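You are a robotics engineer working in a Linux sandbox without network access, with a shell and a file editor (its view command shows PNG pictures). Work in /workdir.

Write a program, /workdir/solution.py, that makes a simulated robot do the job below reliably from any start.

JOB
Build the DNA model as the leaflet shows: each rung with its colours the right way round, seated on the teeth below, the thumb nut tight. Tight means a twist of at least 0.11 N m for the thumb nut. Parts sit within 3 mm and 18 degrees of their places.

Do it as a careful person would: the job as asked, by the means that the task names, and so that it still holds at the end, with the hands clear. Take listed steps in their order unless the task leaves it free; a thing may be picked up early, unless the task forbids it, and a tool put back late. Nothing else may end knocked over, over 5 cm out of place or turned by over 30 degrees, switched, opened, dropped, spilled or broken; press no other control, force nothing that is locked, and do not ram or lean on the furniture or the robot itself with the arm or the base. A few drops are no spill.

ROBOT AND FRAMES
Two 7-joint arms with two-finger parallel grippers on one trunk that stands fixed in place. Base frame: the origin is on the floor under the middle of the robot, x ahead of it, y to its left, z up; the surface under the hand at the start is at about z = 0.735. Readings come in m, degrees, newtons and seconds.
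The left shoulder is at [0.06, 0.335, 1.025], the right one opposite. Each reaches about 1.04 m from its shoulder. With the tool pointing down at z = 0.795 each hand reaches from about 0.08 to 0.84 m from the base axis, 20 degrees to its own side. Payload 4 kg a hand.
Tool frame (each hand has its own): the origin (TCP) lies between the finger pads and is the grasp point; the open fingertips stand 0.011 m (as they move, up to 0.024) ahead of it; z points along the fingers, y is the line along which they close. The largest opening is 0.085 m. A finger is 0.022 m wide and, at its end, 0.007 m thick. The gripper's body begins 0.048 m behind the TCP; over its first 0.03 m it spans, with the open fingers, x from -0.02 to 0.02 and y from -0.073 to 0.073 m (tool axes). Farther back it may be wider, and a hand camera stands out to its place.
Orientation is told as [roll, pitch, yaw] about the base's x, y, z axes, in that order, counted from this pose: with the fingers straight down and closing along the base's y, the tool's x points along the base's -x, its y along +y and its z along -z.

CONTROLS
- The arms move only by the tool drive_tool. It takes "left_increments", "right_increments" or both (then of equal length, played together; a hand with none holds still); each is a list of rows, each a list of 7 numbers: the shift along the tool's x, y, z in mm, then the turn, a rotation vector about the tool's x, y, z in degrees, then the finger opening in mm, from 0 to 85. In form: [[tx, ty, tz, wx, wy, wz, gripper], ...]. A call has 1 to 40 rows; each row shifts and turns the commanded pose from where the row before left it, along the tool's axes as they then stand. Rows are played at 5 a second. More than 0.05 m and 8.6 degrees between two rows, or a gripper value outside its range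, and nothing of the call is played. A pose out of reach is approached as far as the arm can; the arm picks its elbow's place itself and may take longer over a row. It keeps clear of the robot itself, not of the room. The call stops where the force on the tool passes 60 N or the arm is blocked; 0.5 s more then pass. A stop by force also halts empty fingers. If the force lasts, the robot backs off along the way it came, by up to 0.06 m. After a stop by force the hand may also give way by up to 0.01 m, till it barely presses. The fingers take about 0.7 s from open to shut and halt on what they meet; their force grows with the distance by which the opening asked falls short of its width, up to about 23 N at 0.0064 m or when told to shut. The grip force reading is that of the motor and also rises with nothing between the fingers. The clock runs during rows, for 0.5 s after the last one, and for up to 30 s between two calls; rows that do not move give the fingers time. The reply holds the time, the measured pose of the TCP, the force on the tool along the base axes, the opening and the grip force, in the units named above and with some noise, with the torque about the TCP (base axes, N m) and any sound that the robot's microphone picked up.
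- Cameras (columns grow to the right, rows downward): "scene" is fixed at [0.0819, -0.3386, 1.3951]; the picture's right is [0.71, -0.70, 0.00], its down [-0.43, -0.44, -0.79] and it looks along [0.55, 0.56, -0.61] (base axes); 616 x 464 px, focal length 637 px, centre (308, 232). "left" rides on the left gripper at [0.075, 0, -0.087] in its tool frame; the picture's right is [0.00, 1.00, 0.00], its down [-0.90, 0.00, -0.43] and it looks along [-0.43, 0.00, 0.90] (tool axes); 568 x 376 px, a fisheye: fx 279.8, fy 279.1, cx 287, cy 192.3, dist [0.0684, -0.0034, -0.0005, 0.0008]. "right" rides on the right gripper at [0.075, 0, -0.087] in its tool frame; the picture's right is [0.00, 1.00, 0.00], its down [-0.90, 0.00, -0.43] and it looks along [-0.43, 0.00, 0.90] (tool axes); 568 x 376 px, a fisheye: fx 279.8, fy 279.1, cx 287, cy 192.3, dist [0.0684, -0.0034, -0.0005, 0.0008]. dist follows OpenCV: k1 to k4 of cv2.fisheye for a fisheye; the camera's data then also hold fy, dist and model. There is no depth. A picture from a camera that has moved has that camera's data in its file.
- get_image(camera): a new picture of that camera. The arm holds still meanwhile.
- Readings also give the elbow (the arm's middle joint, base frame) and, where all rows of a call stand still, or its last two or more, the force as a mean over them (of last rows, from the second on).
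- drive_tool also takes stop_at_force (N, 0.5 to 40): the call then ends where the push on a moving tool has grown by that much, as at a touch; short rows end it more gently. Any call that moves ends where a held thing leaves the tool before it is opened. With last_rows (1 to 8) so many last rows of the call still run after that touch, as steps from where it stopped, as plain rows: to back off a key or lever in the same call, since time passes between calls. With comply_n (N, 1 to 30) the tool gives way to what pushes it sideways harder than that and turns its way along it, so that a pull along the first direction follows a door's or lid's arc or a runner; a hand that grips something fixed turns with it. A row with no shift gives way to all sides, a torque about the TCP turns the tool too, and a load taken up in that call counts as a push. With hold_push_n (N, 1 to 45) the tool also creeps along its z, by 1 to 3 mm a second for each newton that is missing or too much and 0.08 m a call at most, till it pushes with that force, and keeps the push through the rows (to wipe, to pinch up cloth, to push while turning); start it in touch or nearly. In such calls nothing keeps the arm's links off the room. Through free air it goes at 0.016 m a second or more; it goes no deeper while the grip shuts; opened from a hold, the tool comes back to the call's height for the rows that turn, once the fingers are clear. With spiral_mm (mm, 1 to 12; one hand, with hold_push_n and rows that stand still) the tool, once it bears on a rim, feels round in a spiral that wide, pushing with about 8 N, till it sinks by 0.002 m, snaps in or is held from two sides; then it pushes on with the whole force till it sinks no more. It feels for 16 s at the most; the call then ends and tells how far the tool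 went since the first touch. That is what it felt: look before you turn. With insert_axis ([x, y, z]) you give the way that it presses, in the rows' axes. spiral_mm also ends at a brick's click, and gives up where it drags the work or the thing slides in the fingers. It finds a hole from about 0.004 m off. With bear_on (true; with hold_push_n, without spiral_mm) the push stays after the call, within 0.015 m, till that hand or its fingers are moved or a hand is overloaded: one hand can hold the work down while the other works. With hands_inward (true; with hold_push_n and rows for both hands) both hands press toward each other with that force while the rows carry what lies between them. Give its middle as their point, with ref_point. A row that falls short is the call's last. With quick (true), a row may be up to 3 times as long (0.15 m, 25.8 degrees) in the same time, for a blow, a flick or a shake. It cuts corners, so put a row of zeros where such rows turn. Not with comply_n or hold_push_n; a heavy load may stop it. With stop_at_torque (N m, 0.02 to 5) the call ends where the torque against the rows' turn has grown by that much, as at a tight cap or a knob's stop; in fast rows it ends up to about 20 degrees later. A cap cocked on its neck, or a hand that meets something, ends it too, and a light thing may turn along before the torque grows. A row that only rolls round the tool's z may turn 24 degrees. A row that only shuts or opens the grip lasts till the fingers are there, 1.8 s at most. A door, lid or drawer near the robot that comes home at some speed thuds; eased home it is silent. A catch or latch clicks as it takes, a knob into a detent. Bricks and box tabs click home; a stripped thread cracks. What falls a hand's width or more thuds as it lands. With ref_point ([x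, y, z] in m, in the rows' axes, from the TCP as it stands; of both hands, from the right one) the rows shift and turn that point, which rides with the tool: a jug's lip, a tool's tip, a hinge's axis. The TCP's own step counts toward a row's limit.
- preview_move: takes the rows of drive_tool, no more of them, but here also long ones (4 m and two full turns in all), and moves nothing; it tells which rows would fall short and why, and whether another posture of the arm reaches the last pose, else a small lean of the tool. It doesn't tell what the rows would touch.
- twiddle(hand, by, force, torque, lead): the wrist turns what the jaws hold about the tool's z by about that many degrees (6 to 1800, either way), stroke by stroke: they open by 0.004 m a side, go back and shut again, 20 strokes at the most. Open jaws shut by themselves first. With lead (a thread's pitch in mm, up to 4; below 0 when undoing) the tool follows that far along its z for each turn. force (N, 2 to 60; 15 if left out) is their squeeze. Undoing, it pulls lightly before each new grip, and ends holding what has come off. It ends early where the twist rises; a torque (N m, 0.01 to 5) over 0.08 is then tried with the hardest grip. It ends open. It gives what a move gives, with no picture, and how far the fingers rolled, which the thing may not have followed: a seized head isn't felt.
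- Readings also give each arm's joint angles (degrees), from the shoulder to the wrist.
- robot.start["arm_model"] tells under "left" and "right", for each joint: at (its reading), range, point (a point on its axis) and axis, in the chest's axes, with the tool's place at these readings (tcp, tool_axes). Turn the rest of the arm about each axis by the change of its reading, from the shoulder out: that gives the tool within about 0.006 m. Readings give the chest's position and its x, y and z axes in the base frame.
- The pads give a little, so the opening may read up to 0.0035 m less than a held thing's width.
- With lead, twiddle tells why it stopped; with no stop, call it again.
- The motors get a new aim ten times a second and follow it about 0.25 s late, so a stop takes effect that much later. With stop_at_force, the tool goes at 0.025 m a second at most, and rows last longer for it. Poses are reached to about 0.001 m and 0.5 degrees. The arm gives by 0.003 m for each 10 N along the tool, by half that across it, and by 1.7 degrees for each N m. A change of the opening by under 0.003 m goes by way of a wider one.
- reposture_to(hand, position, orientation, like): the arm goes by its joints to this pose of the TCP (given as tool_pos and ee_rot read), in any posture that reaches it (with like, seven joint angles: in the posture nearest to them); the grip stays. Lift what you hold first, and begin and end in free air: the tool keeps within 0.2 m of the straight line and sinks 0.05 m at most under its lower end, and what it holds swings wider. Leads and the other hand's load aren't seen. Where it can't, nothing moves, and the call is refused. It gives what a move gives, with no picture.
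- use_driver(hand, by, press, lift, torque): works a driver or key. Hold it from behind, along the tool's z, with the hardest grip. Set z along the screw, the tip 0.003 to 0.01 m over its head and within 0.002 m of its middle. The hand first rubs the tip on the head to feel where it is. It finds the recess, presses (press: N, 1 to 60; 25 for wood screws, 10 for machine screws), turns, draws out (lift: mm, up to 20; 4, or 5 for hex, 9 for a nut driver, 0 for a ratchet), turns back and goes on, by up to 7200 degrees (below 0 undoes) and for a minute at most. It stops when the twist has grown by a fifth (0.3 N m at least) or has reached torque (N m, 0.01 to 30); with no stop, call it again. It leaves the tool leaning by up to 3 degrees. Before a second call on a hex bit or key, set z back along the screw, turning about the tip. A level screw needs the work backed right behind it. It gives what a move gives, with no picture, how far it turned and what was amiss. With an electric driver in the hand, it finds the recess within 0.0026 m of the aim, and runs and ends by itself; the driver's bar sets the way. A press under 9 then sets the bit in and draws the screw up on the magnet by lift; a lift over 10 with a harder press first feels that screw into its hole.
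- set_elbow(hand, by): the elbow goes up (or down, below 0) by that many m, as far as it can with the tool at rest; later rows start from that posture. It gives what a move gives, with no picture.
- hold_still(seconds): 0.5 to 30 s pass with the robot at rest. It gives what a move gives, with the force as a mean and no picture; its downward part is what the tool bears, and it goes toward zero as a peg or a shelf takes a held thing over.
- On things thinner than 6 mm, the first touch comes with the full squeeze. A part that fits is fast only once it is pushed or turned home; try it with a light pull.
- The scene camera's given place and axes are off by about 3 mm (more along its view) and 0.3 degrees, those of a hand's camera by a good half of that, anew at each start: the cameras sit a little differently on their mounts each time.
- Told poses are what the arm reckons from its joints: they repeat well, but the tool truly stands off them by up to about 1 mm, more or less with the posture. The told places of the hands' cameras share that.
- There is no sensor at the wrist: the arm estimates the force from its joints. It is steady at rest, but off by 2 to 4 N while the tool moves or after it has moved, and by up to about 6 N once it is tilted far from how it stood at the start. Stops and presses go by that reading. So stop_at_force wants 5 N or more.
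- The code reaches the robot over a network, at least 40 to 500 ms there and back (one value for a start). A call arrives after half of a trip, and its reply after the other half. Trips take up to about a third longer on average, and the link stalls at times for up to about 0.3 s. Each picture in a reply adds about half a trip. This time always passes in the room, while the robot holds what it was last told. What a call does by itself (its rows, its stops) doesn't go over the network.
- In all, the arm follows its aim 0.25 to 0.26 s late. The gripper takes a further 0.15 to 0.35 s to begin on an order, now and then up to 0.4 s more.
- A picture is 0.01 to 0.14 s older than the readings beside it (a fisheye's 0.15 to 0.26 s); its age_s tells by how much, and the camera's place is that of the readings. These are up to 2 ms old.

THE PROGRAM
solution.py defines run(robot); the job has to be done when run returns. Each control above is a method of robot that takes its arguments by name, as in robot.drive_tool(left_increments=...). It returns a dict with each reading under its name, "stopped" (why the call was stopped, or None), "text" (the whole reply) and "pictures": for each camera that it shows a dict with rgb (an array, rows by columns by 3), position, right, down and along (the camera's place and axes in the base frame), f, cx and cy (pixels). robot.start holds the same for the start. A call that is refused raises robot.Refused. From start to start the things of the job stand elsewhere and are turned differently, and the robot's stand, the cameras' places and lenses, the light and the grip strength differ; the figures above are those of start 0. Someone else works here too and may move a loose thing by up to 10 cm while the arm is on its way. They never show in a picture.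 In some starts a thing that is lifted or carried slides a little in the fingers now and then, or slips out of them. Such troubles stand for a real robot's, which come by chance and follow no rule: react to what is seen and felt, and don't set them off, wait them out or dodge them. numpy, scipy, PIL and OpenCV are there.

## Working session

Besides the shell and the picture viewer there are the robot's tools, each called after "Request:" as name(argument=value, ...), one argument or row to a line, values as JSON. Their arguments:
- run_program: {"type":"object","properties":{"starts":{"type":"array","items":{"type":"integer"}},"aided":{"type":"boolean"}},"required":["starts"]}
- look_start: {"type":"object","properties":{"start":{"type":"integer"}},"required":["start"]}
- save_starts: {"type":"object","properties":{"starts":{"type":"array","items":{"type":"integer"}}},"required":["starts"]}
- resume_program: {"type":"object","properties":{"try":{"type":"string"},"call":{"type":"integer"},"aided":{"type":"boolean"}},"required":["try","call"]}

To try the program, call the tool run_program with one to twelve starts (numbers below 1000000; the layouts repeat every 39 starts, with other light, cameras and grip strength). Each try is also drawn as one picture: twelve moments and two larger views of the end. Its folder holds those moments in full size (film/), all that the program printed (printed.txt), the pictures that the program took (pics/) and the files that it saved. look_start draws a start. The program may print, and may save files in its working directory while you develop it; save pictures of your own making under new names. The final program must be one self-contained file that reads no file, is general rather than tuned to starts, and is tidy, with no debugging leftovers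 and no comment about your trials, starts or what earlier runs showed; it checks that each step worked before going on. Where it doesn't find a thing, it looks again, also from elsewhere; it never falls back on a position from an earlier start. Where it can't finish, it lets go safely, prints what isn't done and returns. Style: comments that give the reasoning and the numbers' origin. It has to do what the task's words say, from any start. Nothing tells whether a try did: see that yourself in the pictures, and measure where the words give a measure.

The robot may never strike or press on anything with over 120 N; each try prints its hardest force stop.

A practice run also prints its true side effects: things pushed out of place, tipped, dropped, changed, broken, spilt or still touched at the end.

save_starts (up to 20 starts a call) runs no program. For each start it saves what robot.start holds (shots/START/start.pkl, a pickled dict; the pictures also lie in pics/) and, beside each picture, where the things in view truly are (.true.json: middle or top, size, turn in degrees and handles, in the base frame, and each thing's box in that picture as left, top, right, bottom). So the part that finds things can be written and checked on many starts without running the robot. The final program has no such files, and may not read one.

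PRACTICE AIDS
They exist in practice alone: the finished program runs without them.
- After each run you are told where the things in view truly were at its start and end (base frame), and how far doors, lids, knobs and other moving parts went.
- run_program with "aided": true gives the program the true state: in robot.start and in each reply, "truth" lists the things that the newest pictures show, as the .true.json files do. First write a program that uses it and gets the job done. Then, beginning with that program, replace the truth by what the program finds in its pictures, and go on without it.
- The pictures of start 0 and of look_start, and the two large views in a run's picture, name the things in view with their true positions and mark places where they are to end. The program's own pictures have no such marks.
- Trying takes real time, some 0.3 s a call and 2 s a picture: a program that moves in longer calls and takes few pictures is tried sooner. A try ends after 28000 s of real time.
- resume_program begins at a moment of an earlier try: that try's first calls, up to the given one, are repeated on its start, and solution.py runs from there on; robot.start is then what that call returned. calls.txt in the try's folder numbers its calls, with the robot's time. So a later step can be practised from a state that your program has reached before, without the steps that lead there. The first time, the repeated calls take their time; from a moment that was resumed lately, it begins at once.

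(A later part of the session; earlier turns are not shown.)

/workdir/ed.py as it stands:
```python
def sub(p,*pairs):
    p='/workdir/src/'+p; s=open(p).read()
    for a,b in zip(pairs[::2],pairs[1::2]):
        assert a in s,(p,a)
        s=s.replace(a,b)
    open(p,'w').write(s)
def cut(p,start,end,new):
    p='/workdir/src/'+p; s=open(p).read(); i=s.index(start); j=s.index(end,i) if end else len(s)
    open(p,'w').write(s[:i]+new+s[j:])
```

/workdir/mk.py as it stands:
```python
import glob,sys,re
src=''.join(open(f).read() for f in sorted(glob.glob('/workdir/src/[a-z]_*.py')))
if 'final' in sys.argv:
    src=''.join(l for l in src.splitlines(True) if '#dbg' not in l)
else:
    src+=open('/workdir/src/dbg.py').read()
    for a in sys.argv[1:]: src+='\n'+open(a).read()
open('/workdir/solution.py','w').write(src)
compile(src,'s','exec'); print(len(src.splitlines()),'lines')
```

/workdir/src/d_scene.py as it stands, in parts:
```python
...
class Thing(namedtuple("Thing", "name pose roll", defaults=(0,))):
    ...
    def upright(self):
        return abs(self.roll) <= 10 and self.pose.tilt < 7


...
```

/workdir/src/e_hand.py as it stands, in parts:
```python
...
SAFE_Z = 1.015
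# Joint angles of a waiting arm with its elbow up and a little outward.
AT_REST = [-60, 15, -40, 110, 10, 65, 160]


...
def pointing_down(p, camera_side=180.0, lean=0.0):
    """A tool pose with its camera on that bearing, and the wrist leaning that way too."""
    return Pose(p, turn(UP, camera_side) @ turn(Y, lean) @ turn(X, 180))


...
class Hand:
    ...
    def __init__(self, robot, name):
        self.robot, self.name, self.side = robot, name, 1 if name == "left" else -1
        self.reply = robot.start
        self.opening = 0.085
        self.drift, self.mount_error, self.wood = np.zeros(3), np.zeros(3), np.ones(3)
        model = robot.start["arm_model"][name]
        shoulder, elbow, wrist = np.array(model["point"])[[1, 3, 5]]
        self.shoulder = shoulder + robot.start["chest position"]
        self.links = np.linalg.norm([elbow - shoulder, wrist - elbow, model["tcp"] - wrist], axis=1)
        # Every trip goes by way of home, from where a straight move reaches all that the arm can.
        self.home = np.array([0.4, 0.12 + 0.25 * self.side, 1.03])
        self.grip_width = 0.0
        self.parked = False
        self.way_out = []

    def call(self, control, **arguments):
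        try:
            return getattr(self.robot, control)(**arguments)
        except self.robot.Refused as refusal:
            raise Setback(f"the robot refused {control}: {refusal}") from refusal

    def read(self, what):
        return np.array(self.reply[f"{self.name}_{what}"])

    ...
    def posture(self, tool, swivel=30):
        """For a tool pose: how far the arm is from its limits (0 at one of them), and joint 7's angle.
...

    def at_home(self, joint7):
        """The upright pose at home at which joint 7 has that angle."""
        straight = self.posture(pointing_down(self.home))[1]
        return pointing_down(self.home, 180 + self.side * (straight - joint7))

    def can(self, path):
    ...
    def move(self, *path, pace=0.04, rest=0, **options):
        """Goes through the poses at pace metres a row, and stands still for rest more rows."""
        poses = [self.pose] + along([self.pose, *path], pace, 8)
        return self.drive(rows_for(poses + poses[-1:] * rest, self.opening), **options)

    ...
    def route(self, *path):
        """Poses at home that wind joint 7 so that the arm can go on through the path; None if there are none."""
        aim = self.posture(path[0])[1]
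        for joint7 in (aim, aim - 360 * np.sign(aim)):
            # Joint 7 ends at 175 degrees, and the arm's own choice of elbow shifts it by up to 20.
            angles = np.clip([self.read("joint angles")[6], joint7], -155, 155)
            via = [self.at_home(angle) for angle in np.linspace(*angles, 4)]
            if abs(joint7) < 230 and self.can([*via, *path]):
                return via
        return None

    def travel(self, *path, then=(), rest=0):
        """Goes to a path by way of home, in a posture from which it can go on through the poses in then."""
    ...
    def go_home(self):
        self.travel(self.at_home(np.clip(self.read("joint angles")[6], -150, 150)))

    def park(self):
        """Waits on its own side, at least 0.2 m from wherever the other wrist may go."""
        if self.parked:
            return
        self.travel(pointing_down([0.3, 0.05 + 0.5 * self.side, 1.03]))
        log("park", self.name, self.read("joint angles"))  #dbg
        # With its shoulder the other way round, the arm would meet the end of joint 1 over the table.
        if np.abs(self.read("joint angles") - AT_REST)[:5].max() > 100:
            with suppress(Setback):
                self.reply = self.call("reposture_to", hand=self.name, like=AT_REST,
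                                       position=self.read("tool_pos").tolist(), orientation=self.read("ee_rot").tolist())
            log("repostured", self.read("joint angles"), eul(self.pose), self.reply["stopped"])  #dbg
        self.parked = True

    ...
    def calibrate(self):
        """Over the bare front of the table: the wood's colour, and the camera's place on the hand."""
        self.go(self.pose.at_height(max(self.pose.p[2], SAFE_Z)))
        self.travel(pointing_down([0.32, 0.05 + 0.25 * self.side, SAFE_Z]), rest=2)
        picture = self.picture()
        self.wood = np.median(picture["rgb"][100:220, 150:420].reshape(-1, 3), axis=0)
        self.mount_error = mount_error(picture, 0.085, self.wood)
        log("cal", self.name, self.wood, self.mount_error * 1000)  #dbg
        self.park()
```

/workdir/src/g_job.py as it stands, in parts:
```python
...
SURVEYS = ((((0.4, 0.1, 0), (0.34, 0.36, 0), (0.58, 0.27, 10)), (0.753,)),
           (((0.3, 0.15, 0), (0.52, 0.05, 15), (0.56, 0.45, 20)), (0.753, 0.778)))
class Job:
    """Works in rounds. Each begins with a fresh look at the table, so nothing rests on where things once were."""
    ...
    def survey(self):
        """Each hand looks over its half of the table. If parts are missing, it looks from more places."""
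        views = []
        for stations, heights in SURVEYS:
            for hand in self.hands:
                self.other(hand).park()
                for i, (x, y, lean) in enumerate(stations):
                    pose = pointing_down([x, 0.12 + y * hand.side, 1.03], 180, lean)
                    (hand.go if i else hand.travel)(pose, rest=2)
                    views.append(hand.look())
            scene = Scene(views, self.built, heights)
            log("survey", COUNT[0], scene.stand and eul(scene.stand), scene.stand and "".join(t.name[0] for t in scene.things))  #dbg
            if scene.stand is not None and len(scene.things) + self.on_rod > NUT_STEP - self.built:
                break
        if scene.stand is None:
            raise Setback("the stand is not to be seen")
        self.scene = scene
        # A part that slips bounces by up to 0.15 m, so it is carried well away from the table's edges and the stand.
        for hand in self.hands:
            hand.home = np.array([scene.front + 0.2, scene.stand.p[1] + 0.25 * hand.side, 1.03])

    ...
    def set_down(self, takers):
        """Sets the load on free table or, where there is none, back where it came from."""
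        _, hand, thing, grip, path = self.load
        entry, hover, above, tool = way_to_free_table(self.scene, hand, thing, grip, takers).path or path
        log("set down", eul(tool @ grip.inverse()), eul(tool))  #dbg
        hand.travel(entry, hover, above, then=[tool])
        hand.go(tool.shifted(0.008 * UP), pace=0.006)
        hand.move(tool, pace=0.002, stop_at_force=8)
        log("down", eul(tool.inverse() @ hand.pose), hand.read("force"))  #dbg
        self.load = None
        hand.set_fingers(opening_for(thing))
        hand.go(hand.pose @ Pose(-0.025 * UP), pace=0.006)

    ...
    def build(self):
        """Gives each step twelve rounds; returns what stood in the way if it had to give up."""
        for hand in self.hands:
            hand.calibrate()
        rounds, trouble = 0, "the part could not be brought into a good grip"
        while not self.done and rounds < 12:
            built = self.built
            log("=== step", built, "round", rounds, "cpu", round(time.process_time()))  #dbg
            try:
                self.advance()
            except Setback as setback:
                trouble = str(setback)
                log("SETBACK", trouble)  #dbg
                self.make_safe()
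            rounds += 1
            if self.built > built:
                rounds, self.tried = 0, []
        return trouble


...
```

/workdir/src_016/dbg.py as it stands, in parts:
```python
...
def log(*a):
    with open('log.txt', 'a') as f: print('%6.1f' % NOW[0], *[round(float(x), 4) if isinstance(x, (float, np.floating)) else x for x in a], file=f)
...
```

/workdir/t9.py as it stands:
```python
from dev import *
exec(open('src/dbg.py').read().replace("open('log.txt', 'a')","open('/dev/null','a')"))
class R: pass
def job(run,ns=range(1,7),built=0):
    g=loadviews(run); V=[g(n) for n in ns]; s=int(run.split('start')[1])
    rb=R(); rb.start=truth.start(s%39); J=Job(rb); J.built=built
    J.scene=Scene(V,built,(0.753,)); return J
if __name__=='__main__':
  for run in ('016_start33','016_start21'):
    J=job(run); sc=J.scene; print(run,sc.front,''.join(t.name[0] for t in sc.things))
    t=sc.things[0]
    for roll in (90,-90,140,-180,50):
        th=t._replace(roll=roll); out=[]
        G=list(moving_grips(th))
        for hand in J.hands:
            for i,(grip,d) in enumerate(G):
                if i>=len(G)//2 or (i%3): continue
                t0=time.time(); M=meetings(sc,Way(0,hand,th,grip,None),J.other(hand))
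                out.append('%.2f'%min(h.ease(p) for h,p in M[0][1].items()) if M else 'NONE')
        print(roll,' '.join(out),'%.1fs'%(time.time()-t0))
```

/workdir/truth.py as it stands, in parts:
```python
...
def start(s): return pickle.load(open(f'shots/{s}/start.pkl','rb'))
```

View /workdir/v/a.png

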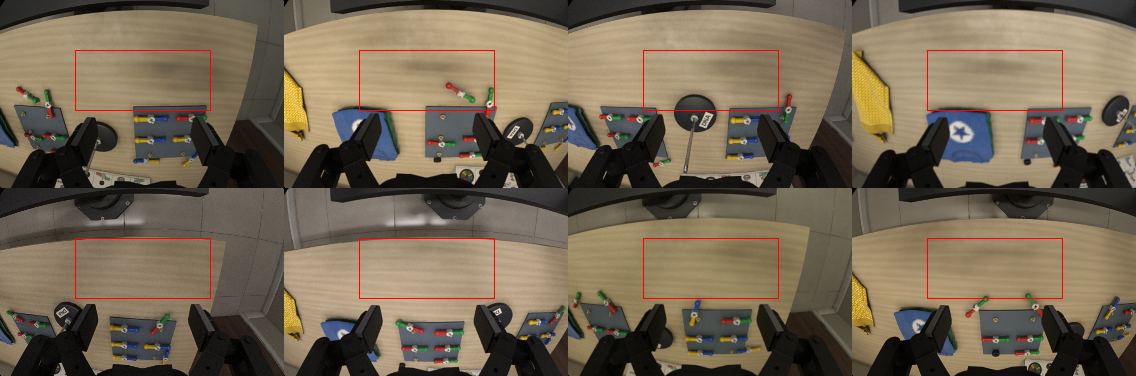

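```bash
cd /workdir && cp -r src src_017 && python - <<'E'
from ed import *
sub('e_hand.py',
'''# Joint angles of a waiting arm with its elbow up and a little outward.
AT_REST = [-60, 15, -40, 110, 10, 65, 160]
''','''# The first six joint angles of a waiting arm with its elbow up and a little outward.
AT_REST = [-98, 40, -108, 108, 37, 87]
''',
'''    def at_home(self, joint7):
        """The upright pose at home at which joint 7 has that angle."""
        straight = self.posture(pointing_down(self.home))[1]
        return pointing_down(self.home, 180 + self.side * (straight - joint7))
''','''    def upright(self, place, joint7):
        """The pose that points down at that place with joint 7 at that angle."""
        straight = self.posture(pointing_down(place))[1]
        return pointing_down(place, 180 + self.side * (straight - joint7))
''',
'via = [self.at_home(angle) for','via = [self.upright(self.home, angle) for',
'self.travel(self.at_home(np.clip(self.read("joint angles")[6], -150, 150)))','self.travel(self.upright(self.home, np.clip(self.read("joint angles")[6], -150, 150)))',
'''        self.travel(pointing_down([0.3, 0.05 + 0.5 * self.side, 1.03]))
''','''        joint7 = float(np.clip(self.read("joint angles")[6], -130, 130))
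        self.travel(self.upright([0.3, 0.05 + 0.5 * self.side, 1.03], joint7))
''',
'''        if np.abs(self.read("joint angles") - AT_REST)[:5].max() > 100:
            with suppress(Setback):
                self.reply = self.call("reposture_to", hand=self.name, like=AT_REST,''',
'''        if np.abs(self.read("joint angles")[:6] - AT_REST).max() > 100:
            with suppress(Setback):
                self.reply = self.call("reposture_to", hand=self.name, like=AT_REST + [joint7],''',
'pointing_down([0.32, 0.05 + 0.25 * self.side, SAFE_Z])','pointing_down([0.32, 0.19 * self.side, SAFE_Z])')
sub('g_job.py','hand.move(tool, pace=0.002, stop_at_force=8)','hand.move(tool, pace=0.002, stop_at_force=14)')
E
python - <<'E'
import sys; sys.path.insert(0,'/workdir')
import os; os.chdir('/workdir')
from t9 import *
rb=R(); rb.start=truth.start(0); J=Job(rb)
for h in J.hands:
    print(h.name,h.posture(pointing_down([0.32,0.19*h.side,SAFE_Z])),[np.round(h.posture(pointing_down([x,0.12+y*h.side,1.03],180,l)),2) for S,_ in SURVEYS for x,y,l in S])
E
```

```text
left (np.float64(1.5306741627936387), np.float64(121.86685713391273)) [array([  1.54, 134.84]), array([  1.58, 179.47]), array([  1.66, 164.03]), array([  1.32, 135.62]), array([  1.92, 127.91]), array([   1.72, -171.22])]
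right (np.float64(1.5282069300467849), np.float64(121.81745509459768)) [array([  1.28, 113.16]), array([  1.59, 132.92]), array([  1.39, 136.82]), array([  1.51, 102.78]), array([  0.96, 114.61]), array([  1.68, 148.74])]
```

```bash
cd /workdir && python - <<'E'
from ed import *
sub('e_hand.py',
'''        self.parked = False
        self.way_out = []

    def call''','''        self.calibrated = self.parked = False
        self.way_out = []

    def call''',
'''        log("cal", self.name, self.wood, self.mount_error * 1000)  #dbg
''','''        self.calibrated = True
        log("cal", self.name, self.wood, self.mount_error * 1000)  #dbg
''')
sub('g_job.py',
'''        for hand in self.hands:
            hand.calibrate()
        rounds, trouble''','''        rounds, trouble''',
'''        views = []
        for stations''','''        for hand in self.hands:
            if not hand.calibrated:
                hand.calibrate()
        views = []
        for stations''')
E
python mk.py
```

```text
1758 lines
```

Request:
run_program(
  starts=[20,33,36,21,2,22,26,17,14,19,28,4],
  aided=true,
)

```text
start 20: the program ran to its end; ended at 2197 s after 1113 calls; force stops 0; side effects: none; picture: runs/018_start20/film.png
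truly, at the start (base frame, m): helix stand middle [0.721, 0.036, 0.842], turned -59.0 degrees; green and red rung middle [0.54, 0.332, 0.761], turned -90.0 degrees; blue and yellow rung middle [0.709, 0.411, 0.748], turned 46.0 degrees; green and red rung middle [0.625, -0.128, 0.761], turned -90.0 degrees; blue and yellow rung middle [0.488, 0.21, 0.746], turned -74.0 degrees; blue and yellow rung middle [0.791, 0.202, 0.745], turned 48.0 degrees; green and red rung middle [0.625, -0.252, 0.761], turned -90.0 degrees; blue and yellow rung middle [0.607, 0.379, 0.753], turned -118.0 degrees; green and red rung middle [0.488, -0.109, 0.748], turned 173.0 degrees; green and red rung middle [0.73, -0.125, 0.754], turned -26.0 degrees; blue and yellow rung middle [0.625, 0.208, 0.761], turned -90.0 degrees; green and red rung middle [0.501, -0.304, 0.751], turned -150.0 degrees; thumb nut middle [0.727, -0.289, 0.75], turned -138.0 degrees; folded blue t-shirt middle [0.626, -0.517, 0.766], turned -89.0 degrees; folded green t-shirt middle [0.629, -0.513, 0.745], turned -91.0 degrees; rung board middle [0.625, -0.19, 0.747], turned -90.0 degrees
truly, at the end (base frame, m): helix stand middle [0.698, 0.052, 0.842], turned -60.0 degrees; green and red rung middle [0.698, 0.052, 0.777], turned -60.0 degrees; blue and yellow rung middle [0.698, 0.052, 0.836], turned -100.0 degrees; green and red rung middle [0.698, 0.052, 0.896], turned 37.0 degrees; blue and yellow rung middle [0.698, 0.052, 0.911], turned -109.0 degrees; blue and yellow rung middle [0.698, 0.052, 0.866], turned 149.0 degrees; green and red rung middle [0.698, 0.052, 0.807], turned -170.0 degrees; blue and yellow rung middle [0.698, 0.052, 0.822], turned -135.0 degrees; green and red rung middle [0.698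, 0.052, 0.851], turned 114.0 degrees; green and red rung middle [0.698, 0.052, 0.926], turned -75.0 degrees; blue and yellow rung middle [0.698, 0.052, 0.792], turned -25.0 degrees; green and red rung middle [0.698, 0.052, 0.881], turned 4.0 degrees; thumb nut middle [0.698, 0.052, 0.943], turned -178.0 degrees; folded blue t-shirt middle [0.626, -0.517, 0.766], turned -89.0 degrees; folded green t-shirt middle [0.629, -0.513, 0.745], turned -91.0 degrees

start 33: the program ran to its end; ended at 1747 s after 894 calls; force stops 0; side effects: none; picture: runs/018_start33/film.png
truly, at the start (base frame, m): helix stand middle [0.551, 0.037, 0.842], turned -58.0 degrees; green and red rung middle [0.562, 0.354, 0.753], turned -32.0 degrees; blue and yellow rung middle [0.758, 0.393, 0.753], turned -5.0 degrees; green and red rung middle [0.675, -0.128, 0.761], turned -90.0 degrees; blue and yellow rung middle [0.575, 0.235, 0.761], turned -94.0 degrees; blue and yellow rung middle [0.744, 0.222, 0.761], turned -94.0 degrees; green and red rung middle [0.675, -0.252, 0.761], turned -90.0 degrees; blue and yellow rung middle [0.669, 0.352, 0.761], turned -94.0 degrees; green and red rung middle [0.59, -0.128, 0.761], turned -90.0 degrees; green and red rung middle [0.76, -0.128, 0.761], turned -90.0 degrees; blue and yellow rung middle [0.66, 0.229, 0.761], turned -94.0 degrees; green and red rung middle [0.57, -0.262, 0.753], turned 65.0 degrees; thumb nut middle [0.827, -0.32, 0.742], turned 152.0 degrees; rung board middle [0.665, 0.291, 0.747], turned -94.0 degrees; rung board middle [0.675, -0.19, 0.747], turned -90.0 degrees; folded blue t-shirt middle [0.676, -0.517, 0.766], turned -89.0 degrees
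truly, at the end (base frame, m): helix stand middle [0.553, 0.038, 0.842], turned -67.0 degrees; green and red rung middle [0.553, 0.038, 0.896], turned 28.0 degrees; blue and yellow rung middle [0.553, 0.038, 0.866], turned 139.0 degrees; green and red rung middle [0.553, 0.038, 0.806], turned -179.0 degrees; blue and yellow rung middle [0.553, 0.039, 0.791], turned -33.0 degrees; blue and yellow rung middle [0.553, 0.038, 0.911], turned -118.0 degrees; green and red rung middle [0.553, 0.038, 0.776], turned -67.0 degrees; blue and yellow rung middle [0.553, 0.039, 0.821], turned -144.0 degrees; green and red rung middle [0.553, 0.038, 0.881], turned -7.0 degrees; green and red rung middle [0.553, 0.038, 0.926], turned -83.0 degrees; blue and yellow rung middle [0.553, 0.038, 0.836], turned -110.0 degrees; green and red rung middle [0.553, 0.038, 0.851], turned 104.0 degrees; thumb nut middle [0.553, 0.038, 0.943], turned -14.0 degrees

start 36: the program ran to its end; ended at 2213 s after 933 calls; force stops 0; side effects: none; picture: runs/018_start36/film.png
truly, at the start (base frame, m): helix stand middle [0.71, 0.072, 0.842], turned -18.0 degrees; green and red rung middle [0.54, 0.382, 0.761], turned -90.0 degrees; blue and yellow rung middle [0.71, 0.382, 0.761], turned -90.0 degrees; green and red rung middle [0.625, -0.078, 0.761], turned -90.0 degrees; blue and yellow rung middle [0.54, 0.258, 0.761], turned -90.0 degrees; blue and yellow rung middle [0.71, 0.258, 0.761], turned -90.0 degrees; green and red rung middle [0.625, -0.202, 0.761], turned -90.0 degrees; blue and yellow rung middle [0.625, 0.382, 0.761], turned -90.0 degrees; green and red rung middle [0.54, -0.078, 0.761], turned -90.0 degrees; green and red rung middle [0.71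, -0.078, 0.761], turned -90.0 degrees; blue and yellow rung middle [0.625, 0.258, 0.761], turned -90.0 degrees; green and red rung middle [0.538, -0.242, 0.753], turned 51.0 degrees; thumb nut middle [0.71, -0.202, 0.758], turned -90.0 degrees; folded blue t-shirt middle [0.626, -0.467, 0.766], turned -89.0 degrees; folded green t-shirt middle [0.628, -0.463, 0.745], turned -91.0 degrees; rung board middle [0.625, -0.14, 0.747], turned -90.0 degrees
truly, at the end (base frame, m): helix stand middle [0.673, 0.093, 0.842], turned -24.0 degrees; green and red rung middle [0.673, 0.094, 0.806], turned -134.0 degrees; blue and yellow rung middle [0.673, 0.094, 0.866], turned -177.0 degrees; green and red rung middle [0.674, 0.093, 0.896], turned 72.0 degrees; blue and yellow rung middle [0.673, 0.094, 0.821], turned -99.0 degrees; blue and yellow rung middle [0.673, 0.093, 0.911], turned -74.0 degrees; green and red rung middle [0.673, 0.094, 0.851], turned 148.0 degrees; blue and yellow rung middle [0.673, 0.094, 0.836], turned -65.0 degrees; green and red rung middle [0.673, 0.094, 0.776], turned -23.0 degrees; green and red rung middle [0.673, 0.093, 0.926], turned -40.0 degrees; blue and yellow rung middle [0.673, 0.094, 0.791], turned 11.0 degrees; green and red rung middle [0.673, 0.094, 0.881], turned 38.0 degrees; thumb nut middle [0.673, 0.093, 0.943], turned -93.0 degrees; folded blue t-shirt middle [0.626, -0.467, 0.766], turned -89.0 degrees; folded green t-shirt middle [0.628, -0.463, 0.745], turned -91.0 degrees

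start 21: the program ran to its end; ended at 1760 s after 889 calls; force stops 0; side effects: none; picture: runs/018_start21/film.png
truly, at the start (base frame, m): helix stand middle [0.478, 0.251, 0.842], turned 156.0 degrees; green and red rung middle [0.46, 0.543, 0.752], turned -179.0 degrees; blue and yellow rung middle [0.656, 0.611, 0.746], turned -159.0 degrees; green and red rung middle [0.575, 0.072, 0.761], turned -90.0 degrees; blue and yellow rung middle [0.49, 0.408, 0.761], turned -90.0 degrees; blue and yellow rung middle [0.66, 0.408, 0.761], turned -90.0 degrees; green and red rung middle [0.575, -0.052, 0.761], turned -90.0 degrees; blue and yellow rung middle [0.575, 0.532, 0.761], turned -90.0 degrees; green and red rung middle [0.49, 0.072, 0.761], turned -90.0 degrees; green and red rung middle [0.728, 0.09, 0.745], turned -59.0 degrees; blue and yellow rung middle [0.575, 0.408, 0.761], turned -90.0 degrees; green and red rung middle [0.49, -0.052, 0.761], turned -90.0 degrees; thumb nut middle [0.71, -0.076, 0.742], turned -43.0 degrees; rung board middle [0.575, 0.01, 0.747], turned -90.0 degrees; folded blue t-shirt middle [0.575, -0.317, 0.766], turned -89.0 degrees; folded green t-shirt middle [0.578, -0.313, 0.745], turned -91.0 degrees
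truly, at the end (base frame, m): helix stand middle [0.459, 0.24, 0.842], turned 158.0 degrees; green and red rung middle [0.459, 0.24, 0.926], turned 142.0 degrees; blue and yellow rung middle [0.459, 0.24, 0.866], turned 5.0 degrees; green and red rung middle [0.459, 0.24, 0.777], turned 158.0 degrees; blue and yellow rung middle [0.459, 0.24, 0.792], turned -168.0 degrees; blue and yellow rung middle [0.459, 0.24, 0.911], turned 107.0 degrees; green and red rung middle [0.459, 0.24, 0.807], turned 47.0 degrees; blue and yellow rung middle [0.459, 0.24, 0.822], turned 81.0 degrees; green and red rung middle [0.459, 0.24, 0.851], turned -30.0 degrees; green and red rung middle [0.459, 0.24, 0.881], turned -140.0 degrees; blue and yellow rung middle [0.459, 0.24, 0.836], turned 115.0 degrees; green and red rung middle [0.459, 0.24, 0.896], turned -107.0 degrees; thumb nut middle [0.459, 0.24, 0.943], turned -93.0 degrees; folded blue t-shirt middle [0.575, -0.317, 0.766], turned -89.0 degrees; rung board middle [0.575, 0.47, 0.747], turned -90.0 degrees; folded green t-shirt middle [0.578, -0.313, 0.745], turned -91.0 degrees

start 2: the program ran to its end; ended at 2879 s after 1339 calls; force stops 0; side effects: none; picture: runs/018_start2/film.png
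truly, at the start (base frame, m): helix stand middle [0.573, 0.144, 0.842], turned -20.0 degrees; green and red rung middle [0.479, 0.444, 0.761], turned -90.0 degrees; blue and yellow rung middle [0.69, 0.488, 0.747], turned -31.0 degrees; green and red rung middle [0.573, -0.033, 0.761], turned -91.0 degrees; blue and yellow rung middle [0.48, 0.321, 0.761], turned -90.0 degrees; blue and yellow rung middle [0.691, 0.309, 0.748], turned 88.0 degrees; green and red rung middle [0.595, -0.154, 0.753], turned -98.0 degrees; blue and yellow rung middle [0.564, 0.445, 0.761], turned -90.0 degrees; green and red rung middle [0.441, -0.013, 0.748], turned -1.0 degrees; green and red rung middle [0.658, -0.035, 0.761], turned -91.0 degrees; blue and yellow rung middle [0.565, 0.321, 0.761], turned -90.0 degrees; green and red rung middle [0.407, -0.105, 0.746], turned -121.0 degrees; thumb nut middle [0.693, -0.165, 0.747], turned 2.0 degrees; rung board middle [0.571, -0.095, 0.747], turned -91.0 degrees; rung board middle [0.564, 0.383, 0.747], turned -90.0 degrees; folded blue t-shirt middle [0.576, -0.417, 0.766], turned -89.0 degrees
truly, at the end (base frame, m): helix stand middle [0.574, 0.145, 0.842], turned -22.0 degrees; green and red rung middle [0.574, 0.144, 0.807], turned -132.0 degrees; blue and yellow rung middle [0.573, 0.145, 0.866], turned -174.0 degrees; green and red rung middle [0.574, 0.145, 0.896], turned 74.0 degrees; blue and yellow rung middle [0.574, 0.144, 0.792], turned 14.0 degrees; blue and yellow rung middle [0.574, 0.145, 0.911], turned -71.0 degrees; green and red rung middle [0.574, 0.144, 0.926], turned -35.0 degrees; blue and yellow rung middle [0.574, 0.144, 0.822], turned -97.0 degrees; green and red rung middle [0.573, 0.144, 0.851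], turned 151.0 degrees; green and red rung middle [0.574, 0.144, 0.881], turned 40.0 degrees; blue and yellow rung middle [0.574, 0.144, 0.836], turned -63.0 degrees; green and red rung middle [0.574, 0.145, 0.777], turned -21.0 degrees; thumb nut middle [0.574, 0.145, 0.943], turned -46.0 degrees; folded blue t-shirt middle [0.576, -0.417, 0.766], turned -89.0 degrees; folded green t-shirt middle [0.578, -0.413, 0.745], turned -91.0 degrees; rung board middle [0.564, 0.383, 0.747], turned -90.0 degrees

start 22: the program ran to its end; ended at 1765 s after 913 calls; force stops 0; side effects: none; picture: runs/018_start22/film.png
truly, at the start (base frame, m): helix stand middle [0.422, 0.141, 0.842], turned -44.0 degrees; green and red rung middle [0.49, 0.432, 0.761], turned -90.0 degrees; blue and yellow rung middle [0.659, 0.499, 0.748], turned -61.0 degrees; green and red rung middle [0.591, -0.039, 0.761], turned -90.0 degrees; blue and yellow rung middle [0.49, 0.308, 0.761], turned -90.0 degrees; blue and yellow rung middle [0.73, 0.301, 0.745], turned 102.0 degrees; green and red rung middle [0.607, -0.157, 0.756], turned 106.0 degrees; blue and yellow rung middle [0.575, 0.432, 0.761], turned -90.0 degrees; green and red rung middle [0.506, -0.039, 0.761], turned -90.0 degrees; green and red rung middle [0.676, -0.04, 0.761], turned -90.0 degrees; blue and yellow rung middle [0.575, 0.308, 0.761], turned -90.0 degrees; green and red rung middle [0.509, -0.188, 0.753], turned -47.0 degrees; thumb nut middle [0.676, -0.164, 0.758], turned -90.0 degrees; rung board middle [0.575, 0.37, 0.747], turned -90.0 degrees; rung board middle [0.591, -0.101, 0.747], turned -90.0 degrees; folded blue t-shirt middle [0.575, -0.417, 0.766], turned -89.0 degrees
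truly, at the end (base frame, m): helix stand middle [0.425, 0.14, 0.842], turned -49.0 degrees; green and red rung middle [0.425, 0.14, 0.851], turned 124.0 degrees; blue and yellow rung middle [0.425, 0.14, 0.866], turned 158.0 degrees; green and red rung middle [0.425, 0.14, 0.807], turned -159.0 degrees; blue and yellow rung middle [0.425, 0.14, 0.792], turned -14.0 degrees; blue and yellow rung middle [0.425, 0.14, 0.911], turned -98.0 degrees; green and red rung middle [0.425, 0.14, 0.926], turned -64.0 degrees; blue and yellow rung middle [0.425, 0.14, 0.836], turned -91.0 degrees; green and red rung middle [0.425, 0.14, 0.881], turned 12.0 degrees; green and red rung middle [0.425, 0.14, 0.777], turned -49.0 degrees; blue and yellow rung middle [0.425, 0.14, 0.821], turned -125.0 degrees; green and red rung middle [0.425, 0.14, 0.896], turned 47.0 degrees; thumb nut middle [0.425, 0.14, 0.943], turned -61.0 degrees; folded blue t-shirt middle [0.575, -0.417, 0.766], turned -89.0 degrees; folded green t-shirt middle [0.578, -0.413, 0.745], turned -91.0 degrees; rung board middle [0.576, 0.37, 0.747], turned -90.0 degrees

start 26: the program ran to its end; ended at 2190 s after 1034 calls; force stops 0; side effects: none; picture: runs/018_start26/film.png
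truly, at the start (base frame, m): helix stand middle [0.627, 0.132, 0.842], turned 167.0 degrees; green and red rung middle [0.488, 0.426, 0.761], turned -91.0 degrees; blue and yellow rung middle [0.642, 0.504, 0.748], turned -139.0 degrees; green and red rung middle [0.575, -0.028, 0.761], turned -90.0 degrees; blue and yellow rung middle [0.486, 0.302, 0.761], turned -91.0 degrees; blue and yellow rung middle [0.656, 0.3, 0.761], turned -91.0 degrees; green and red rung middle [0.625, -0.145, 0.753], turned 34.0 degrees; blue and yellow rung middle [0.566, 0.48, 0.752], turned -67.0 degrees; green and red rung middle [0.49, -0.028, 0.761], turned -90.0 degrees; green and red rung middle [0.66, -0.028, 0.761], turned -90.0 degrees; blue and yellow rung middle [0.571, 0.301, 0.761], turned -91.0 degrees; green and red rung middle [0.49, -0.152, 0.761], turned -90.0 degrees; thumb nut middle [0.712, -0.176, 0.742], turned -154.0 degrees; rung board middle [0.572, 0.363, 0.747], turned -91.0 degrees; folded blue t-shirt middle [0.576, -0.417, 0.766], turned -89.0 degrees; rung board middle [0.575, -0.09, 0.747], turned -90.0 degrees
truly, at the end (base frame, m): helix stand middle [0.627, 0.132, 0.842], turned 167.0 degrees; green and red rung middle [0.627, 0.132, 0.896], turned -98.0 degrees; blue and yellow rung middle [0.627, 0.132, 0.836], turned 124.0 degrees; green and red rung middle [0.627, 0.132, 0.881], turned -132.0 degrees; blue and yellow rung middle [0.627, 0.132, 0.792], turned -159.0 degrees; blue and yellow rung middle [0.627, 0.132, 0.866], turned 14.0 degrees; green and red rung middle [0.627, 0.132, 0.926], turned 150.0 degrees; blue and yellow rung middle [0.627, 0.132, 0.911], turned 116.0 degrees; green and red rung middle [0.627, 0.132, 0.851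], turned -21.0 degrees; green and red rung middle [0.627, 0.132, 0.777], turned 167.0 degrees; blue and yellow rung middle [0.627, 0.132, 0.821], turned 90.0 degrees; green and red rung middle [0.627, 0.132, 0.807], turned 55.0 degrees; thumb nut middle [0.627, 0.132, 0.943], turned 61.0 degrees; folded blue t-shirt middle [0.576, -0.417, 0.766], turned -89.0 degrees; folded green t-shirt middle [0.578, -0.413, 0.745], turned -91.0 degrees; rung board middle [0.571, 0.363, 0.747], turned -91.0 degrees

start 17: the program ran to its end; ended at 1805 s after 918 calls; force stops 0; side effects: none; picture: runs/018_start17/film.png
truly, at the start (base frame, m): helix stand middle [0.683, 0.093, 0.842], turned 31.0 degrees; green and red rung middle [0.49, 0.385, 0.761], turned -93.0 degrees; blue and yellow rung middle [0.66, 0.377, 0.761], turned -93.0 degrees; green and red rung middle [0.571, -0.076, 0.761], turned -90.0 degrees; blue and yellow rung middle [0.484, 0.261, 0.761], turned -93.0 degrees; blue and yellow rung middle [0.654, 0.253, 0.761], turned -93.0 degrees; green and red rung middle [0.586, -0.181, 0.753], turned 155.0 degrees; blue and yellow rung middle [0.575, 0.381, 0.761], turned -93.0 degrees; green and red rung middle [0.486, -0.076, 0.761], turned -90.0 degrees; green and red rung middle [0.656, -0.075, 0.761], turned -90.0 degrees; blue and yellow rung middle [0.569, 0.257, 0.761], turned -93.0 degrees; green and red rung middle [0.475, -0.271, 0.748], turned 96.0 degrees; thumb nut middle [0.738, -0.26, 0.742], turned -131.0 degrees; folded blue t-shirt middle [0.575, -0.467, 0.766], turned -89.0 degrees; folded green t-shirt middle [0.578, -0.463, 0.745], turned -91.0 degrees; rung board middle [0.571, -0.138, 0.747], turned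 -90.0 degrees
truly, at the end (base frame, m): helix stand middle [0.672, 0.111, 0.842], turned 29.0 degrees; green and red rung middle [0.672, 0.11, 0.777], turned 30.0 degrees; blue and yellow rung middle [0.672, 0.111, 0.866], turned -125.0 degrees; green and red rung middle [0.672, 0.11, 0.881], turned 90.0 degrees; blue and yellow rung middle [0.672, 0.11, 0.792], turned 64.0 degrees; blue and yellow rung middle [0.672, 0.11, 0.911], turned -22.0 degrees; green and red rung middle [0.672, 0.111, 0.926], turned 13.0 degrees; blue and yellow rung middle [0.672, 0.11, 0.822], turned -47.0 degrees; green and red rung middle [0.672, 0.11, 0.896], turned 125.0 degrees; green and red rung middle [0.672, 0.11, 0.807], turned -82.0 degrees; blue and yellow rung middle [0.672, 0.11, 0.836], turned -14.0 degrees; green and red rung middle [0.672, 0.111, 0.851], turned -159.0 degrees; thumb nut middle [0.672, 0.111, 0.943], turned -176.0 degrees; folded blue t-shirt middle [0.575, -0.467, 0.766], turned -89.0 degrees; folded green t-shirt middle [0.578, -0.463, 0.745], turned -91.0 degrees

start 14: the program ran to its end; ended at 1565 s after 737 calls; force stops 0; side effects: none; picture: runs/018_start14/film.png
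truly, at the start (base frame, m): helix stand middle [0.39, 0.137, 0.842], turned -27.0 degrees; green and red rung middle [0.419, 0.495, 0.745], turned -66.0 degrees; blue and yellow rung middle [0.679, 0.439, 0.753], turned -90.0 degrees; green and red rung middle [0.591, -0.038, 0.761], turned -94.0 degrees; blue and yellow rung middle [0.49, 0.308, 0.761], turned -90.0 degrees; blue and yellow rung middle [0.66, 0.308, 0.761], turned -90.0 degrees; green and red rung middle [0.582, -0.161, 0.761], turned -94.0 degrees; blue and yellow rung middle [0.575, 0.432, 0.761], turned -90.0 degrees; green and red rung middle [0.402, -0.006, 0.745], turned 167.0 degrees; green and red rung middle [0.676, -0.044, 0.761], turned -94.0 degrees; blue and yellow rung middle [0.575, 0.308, 0.761], turned -90.0 degrees; green and red rung middle [0.497, -0.155, 0.761], turned -94.0 degrees; thumb nut middle [0.666, -0.168, 0.758], turned -94.0 degrees; rung board middle [0.586, -0.099, 0.747], turned -94.0 degrees; rung board middle [0.575, 0.37, 0.747], turned -90.0 degrees; folded blue t-shirt middle [0.576, -0.417, 0.766], turned -89.0 degrees
truly, at the end (base frame, m): helix stand middle [0.388, 0.139, 0.842], turned -29.0 degrees; green and red rung middle [0.388, 0.139, 0.926], turned -41.0 degrees; blue and yellow rung middle [0.388, 0.139, 0.911], turned -76.0 degrees; green and red rung middle [0.388, 0.139, 0.807], turned -139.0 degrees; blue and yellow rung middle [0.388, 0.139, 0.866], turned 179.0 degrees; blue and yellow rung middle [0.388, 0.139, 0.792], turned 6.0 degrees; green and red rung middle [0.388, 0.139, 0.896], turned 69.0 degrees; blue and yellow rung middle [0.388, 0.139, 0.822], turned -104.0 degrees; green and red rung middle [0.388, 0.139, 0.777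], turned -28.0 degrees; green and red rung middle [0.388, 0.139, 0.851], turned 144.0 degrees; blue and yellow rung middle [0.388, 0.139, 0.836], turned -70.0 degrees; green and red rung middle [0.388, 0.139, 0.881], turned 34.0 degrees; thumb nut middle [0.388, 0.139, 0.943], turned -21.0 degrees; folded blue t-shirt middle [0.576, -0.417, 0.766], turned -89.0 degrees; folded green t-shirt middle [0.578, -0.413, 0.745], turned -91.0 degrees; rung board middle [0.575, 0.37, 0.747], turned -90.0 degrees

start 19: the program ran to its end; ended at 1715 s after 815 calls; force stops 0; side effects: none; picture: runs/018_start19/film.png
truly, at the start (base frame, m): helix stand middle [0.421, 0.201, 0.842], turned -168.0 degrees; green and red rung middle [0.49, 0.482, 0.761], turned -90.0 degrees; blue and yellow rung middle [0.66, 0.52, 0.753], turned 114.0 degrees; green and red rung middle [0.575, 0.022, 0.761], turned -90.0 degrees; blue and yellow rung middle [0.49, 0.358, 0.761], turned -90.0 degrees; blue and yellow rung middle [0.66, 0.358, 0.761], turned -90.0 degrees; green and red rung middle [0.643, -0.082, 0.753], turned 33.0 degrees; blue and yellow rung middle [0.597, 0.474, 0.753], turned -93.0 degrees; green and red rung middle [0.49, 0.022, 0.761], turned -90.0 degrees; green and red rung middle [0.66, 0.022, 0.761], turned -90.0 degrees; blue and yellow rung middle [0.575, 0.358, 0.761], turned -90.0 degrees; green and red rung middle [0.48, -0.153, 0.753], turned -118.0 degrees; thumb nut middle [0.733, -0.141, 0.742], turned -157.0 degrees; rung board middle [0.575, 0.42, 0.747], turned -90.0 degrees; rung board middle [0.575, -0.04, 0.747], turned -90.0 degrees; helix leaflet middle [0.829, 0.297, 0.868], turned -96.0 degrees
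truly, at the end (base frame, m): helix stand middle [0.416, 0.203, 0.842], turned -167.0 degrees; green and red rung middle [0.416, 0.203, 0.807], turned 85.0 degrees; blue and yellow rung middle [0.416, 0.203, 0.866], turned 48.0 degrees; green and red rung middle [0.416, 0.203, 0.777], turned -166.0 degrees; blue and yellow rung middle [0.416, 0.203, 0.822], turned 121.0 degrees; blue and yellow rung middle [0.416, 0.203, 0.792], turned -130.0 degrees; green and red rung middle [0.416, 0.203, 0.926], turned -171.0 degrees; blue and yellow rung middle [0.416, 0.203, 0.911], turned 154.0 degrees; green and red rung middle [0.416, 0.203, 0.851], turned 12.0 degrees; green and red rung middle [0.416, 0.203, 0.881], turned -97.0 degrees; blue and yellow rung middle [0.416, 0.203, 0.836], turned 157.0 degrees; green and red rung middle [0.416, 0.203, 0.896], turned -62.0 degrees; thumb nut middle [0.416, 0.203, 0.943], turned -110.0 degrees; folded blue t-shirt middle [0.575, -0.367, 0.766], turned -89.0 degrees; folded green t-shirt middle [0.578, -0.363, 0.745], turned -91.0 degrees; rung board middle [0.575, 0.42, 0.747], turned -90.0 degrees

start 28: the program ran to its end; ended at 2062 s after 930 calls; force stops 0; side effects: none; picture: runs/018_start28/film.png
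truly, at the start (base frame, m): helix stand middle [0.537, 0.098, 0.842], turned 25.0 degrees; green and red rung middle [0.508, 0.396, 0.752], turned -179.0 degrees; blue and yellow rung middle [0.71, 0.382, 0.761], turned -90.0 degrees; green and red rung middle [0.625, -0.078, 0.761], turned -90.0 degrees; blue and yellow rung middle [0.54, 0.258, 0.761], turned -90.0 degrees; blue and yellow rung middle [0.78, 0.255, 0.745], turned 72.0 degrees; green and red rung middle [0.649, -0.183, 0.753], turned 148.0 degrees; blue and yellow rung middle [0.625, 0.382, 0.761], turned -90.0 degrees; green and red rung middle [0.54, -0.078, 0.761], turned -90.0 degrees; green and red rung middle [0.766, -0.064, 0.746], turned -69.0 degrees; blue and yellow rung middle [0.625, 0.258, 0.761], turned -90.0 degrees; green and red rung middle [0.515, -0.195, 0.753], turned 68.0 degrees; thumb nut middle [0.779, -0.27, 0.742], turned -92.0 degrees; rung board middle [0.625, 0.32, 0.747], turned -90.0 degrees; rung board middle [0.625, -0.14, 0.747], turned -90.0 degrees; folded blue t-shirt middle [0.626, -0.467, 0.766], turned -89.0 degrees
truly, at the end (base frame, m): helix stand middle [0.534, 0.098, 0.842], turned 22.0 degrees; green and red rung middle [0.535, 0.098, 0.851], turned -167.0 degrees; blue and yellow rung middle [0.535, 0.098, 0.866], turned -132.0 degrees; green and red rung middle [0.534, 0.099, 0.777], turned 22.0 degrees; blue and yellow rung middle [0.535, 0.099, 0.822], turned -55.0 degrees; blue and yellow rung middle [0.534, 0.098, 0.911], turned -30.0 degrees; green and red rung middle [0.534, 0.099, 0.896], turned 116.0 degrees; blue and yellow rung middle [0.535, 0.099, 0.792], turned 56.0 degrees; green and red rung middle [0.535, 0.099, 0.807],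 turned -89.0 degrees; green and red rung middle [0.534, 0.099, 0.926], turned 4.0 degrees; blue and yellow rung middle [0.535, 0.098, 0.836], turned -20.0 degrees; green and red rung middle [0.534, 0.098, 0.881], turned 82.0 degrees; thumb nut middle [0.534, 0.098, 0.943], turned -81.0 degrees; folded blue t-shirt middle [0.626, -0.467, 0.766], turned -89.0 degrees; folded green t-shirt middle [0.628, -0.463, 0.745], turned -91.0 degrees

start 4: the program ran to its end; ended at 2167 s after 913 calls; force stops 0; side effects: none; picture: runs/018_start4/film.png
truly, at the start (base frame, m): helix stand middle [0.486, 0.159, 0.842], turned -170.0 degrees; green and red rung middle [0.49, 0.432, 0.761], turned -90.0 degrees; blue and yellow rung middle [0.68, 0.447, 0.753], turned 148.0 degrees; green and red rung middle [0.589, -0.035, 0.761], turned -89.0 degrees; blue and yellow rung middle [0.49, 0.308, 0.761], turned -90.0 degrees; blue and yellow rung middle [0.66, 0.308, 0.761], turned -90.0 degrees; green and red rung middle [0.592, -0.159, 0.761], turned -89.0 degrees; blue and yellow rung middle [0.575, 0.432, 0.761], turned -90.0 degrees; green and red rung middle [0.461, -0.022, 0.748], turned -143.0 degrees; green and red rung middle [0.674, -0.033, 0.761], turned -89.0 degrees; blue and yellow rung middle [0.575, 0.308, 0.761], turned -90.0 degrees; green and red rung middle [0.505, -0.217, 0.752], turned -66.0 degrees; thumb nut middle [0.677, -0.157, 0.758], turned -89.0 degrees; rung board middle [0.575, 0.37, 0.747], turned -90.0 degrees; rung board middle [0.59, -0.097, 0.747], turned -89.0 degrees; helix leaflet middle [0.902, 0.191, 0.868], turned -88.0 degrees
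truly, at the end (base frame, m): helix stand middle [0.486, 0.162, 0.842], turned -172.0 degrees; green and red rung middle [0.486, 0.161, 0.851], turned 0.0 degrees; blue and yellow rung middle [0.486, 0.161, 0.911], turned 137.0 degrees; green and red rung middle [0.486, 0.161, 0.807], turned 78.0 degrees; blue and yellow rung middle [0.486, 0.161, 0.836], turned 146.0 degrees; blue and yellow rung middle [0.487, 0.161, 0.822], turned 112.0 degrees; green and red rung middle [0.486, 0.161, 0.881], turned -111.0 degrees; blue and yellow rung middle [0.486, 0.161, 0.792], turned -137.0 degrees; green and red rung middle [0.486, 0.161, 0.896], turned -76.0 degrees; green and red rung middle [0.486, 0.161, 0.777], turned -172.0 degrees; blue and yellow rung middle [0.486, 0.161, 0.866], turned 35.0 degrees; green and red rung middle [0.486, 0.161, 0.926], turned 172.0 degrees; thumb nut middle [0.486, 0.162, 0.943], turned 135.0 degrees; folded blue t-shirt middle [0.575, -0.417, 0.766], turned -89.0 degrees; folded green t-shirt middle [0.578, -0.413, 0.745], turned -91.0 degrees; rung board middle [0.575, 0.37, 0.747], turned -90.0 degrees
```

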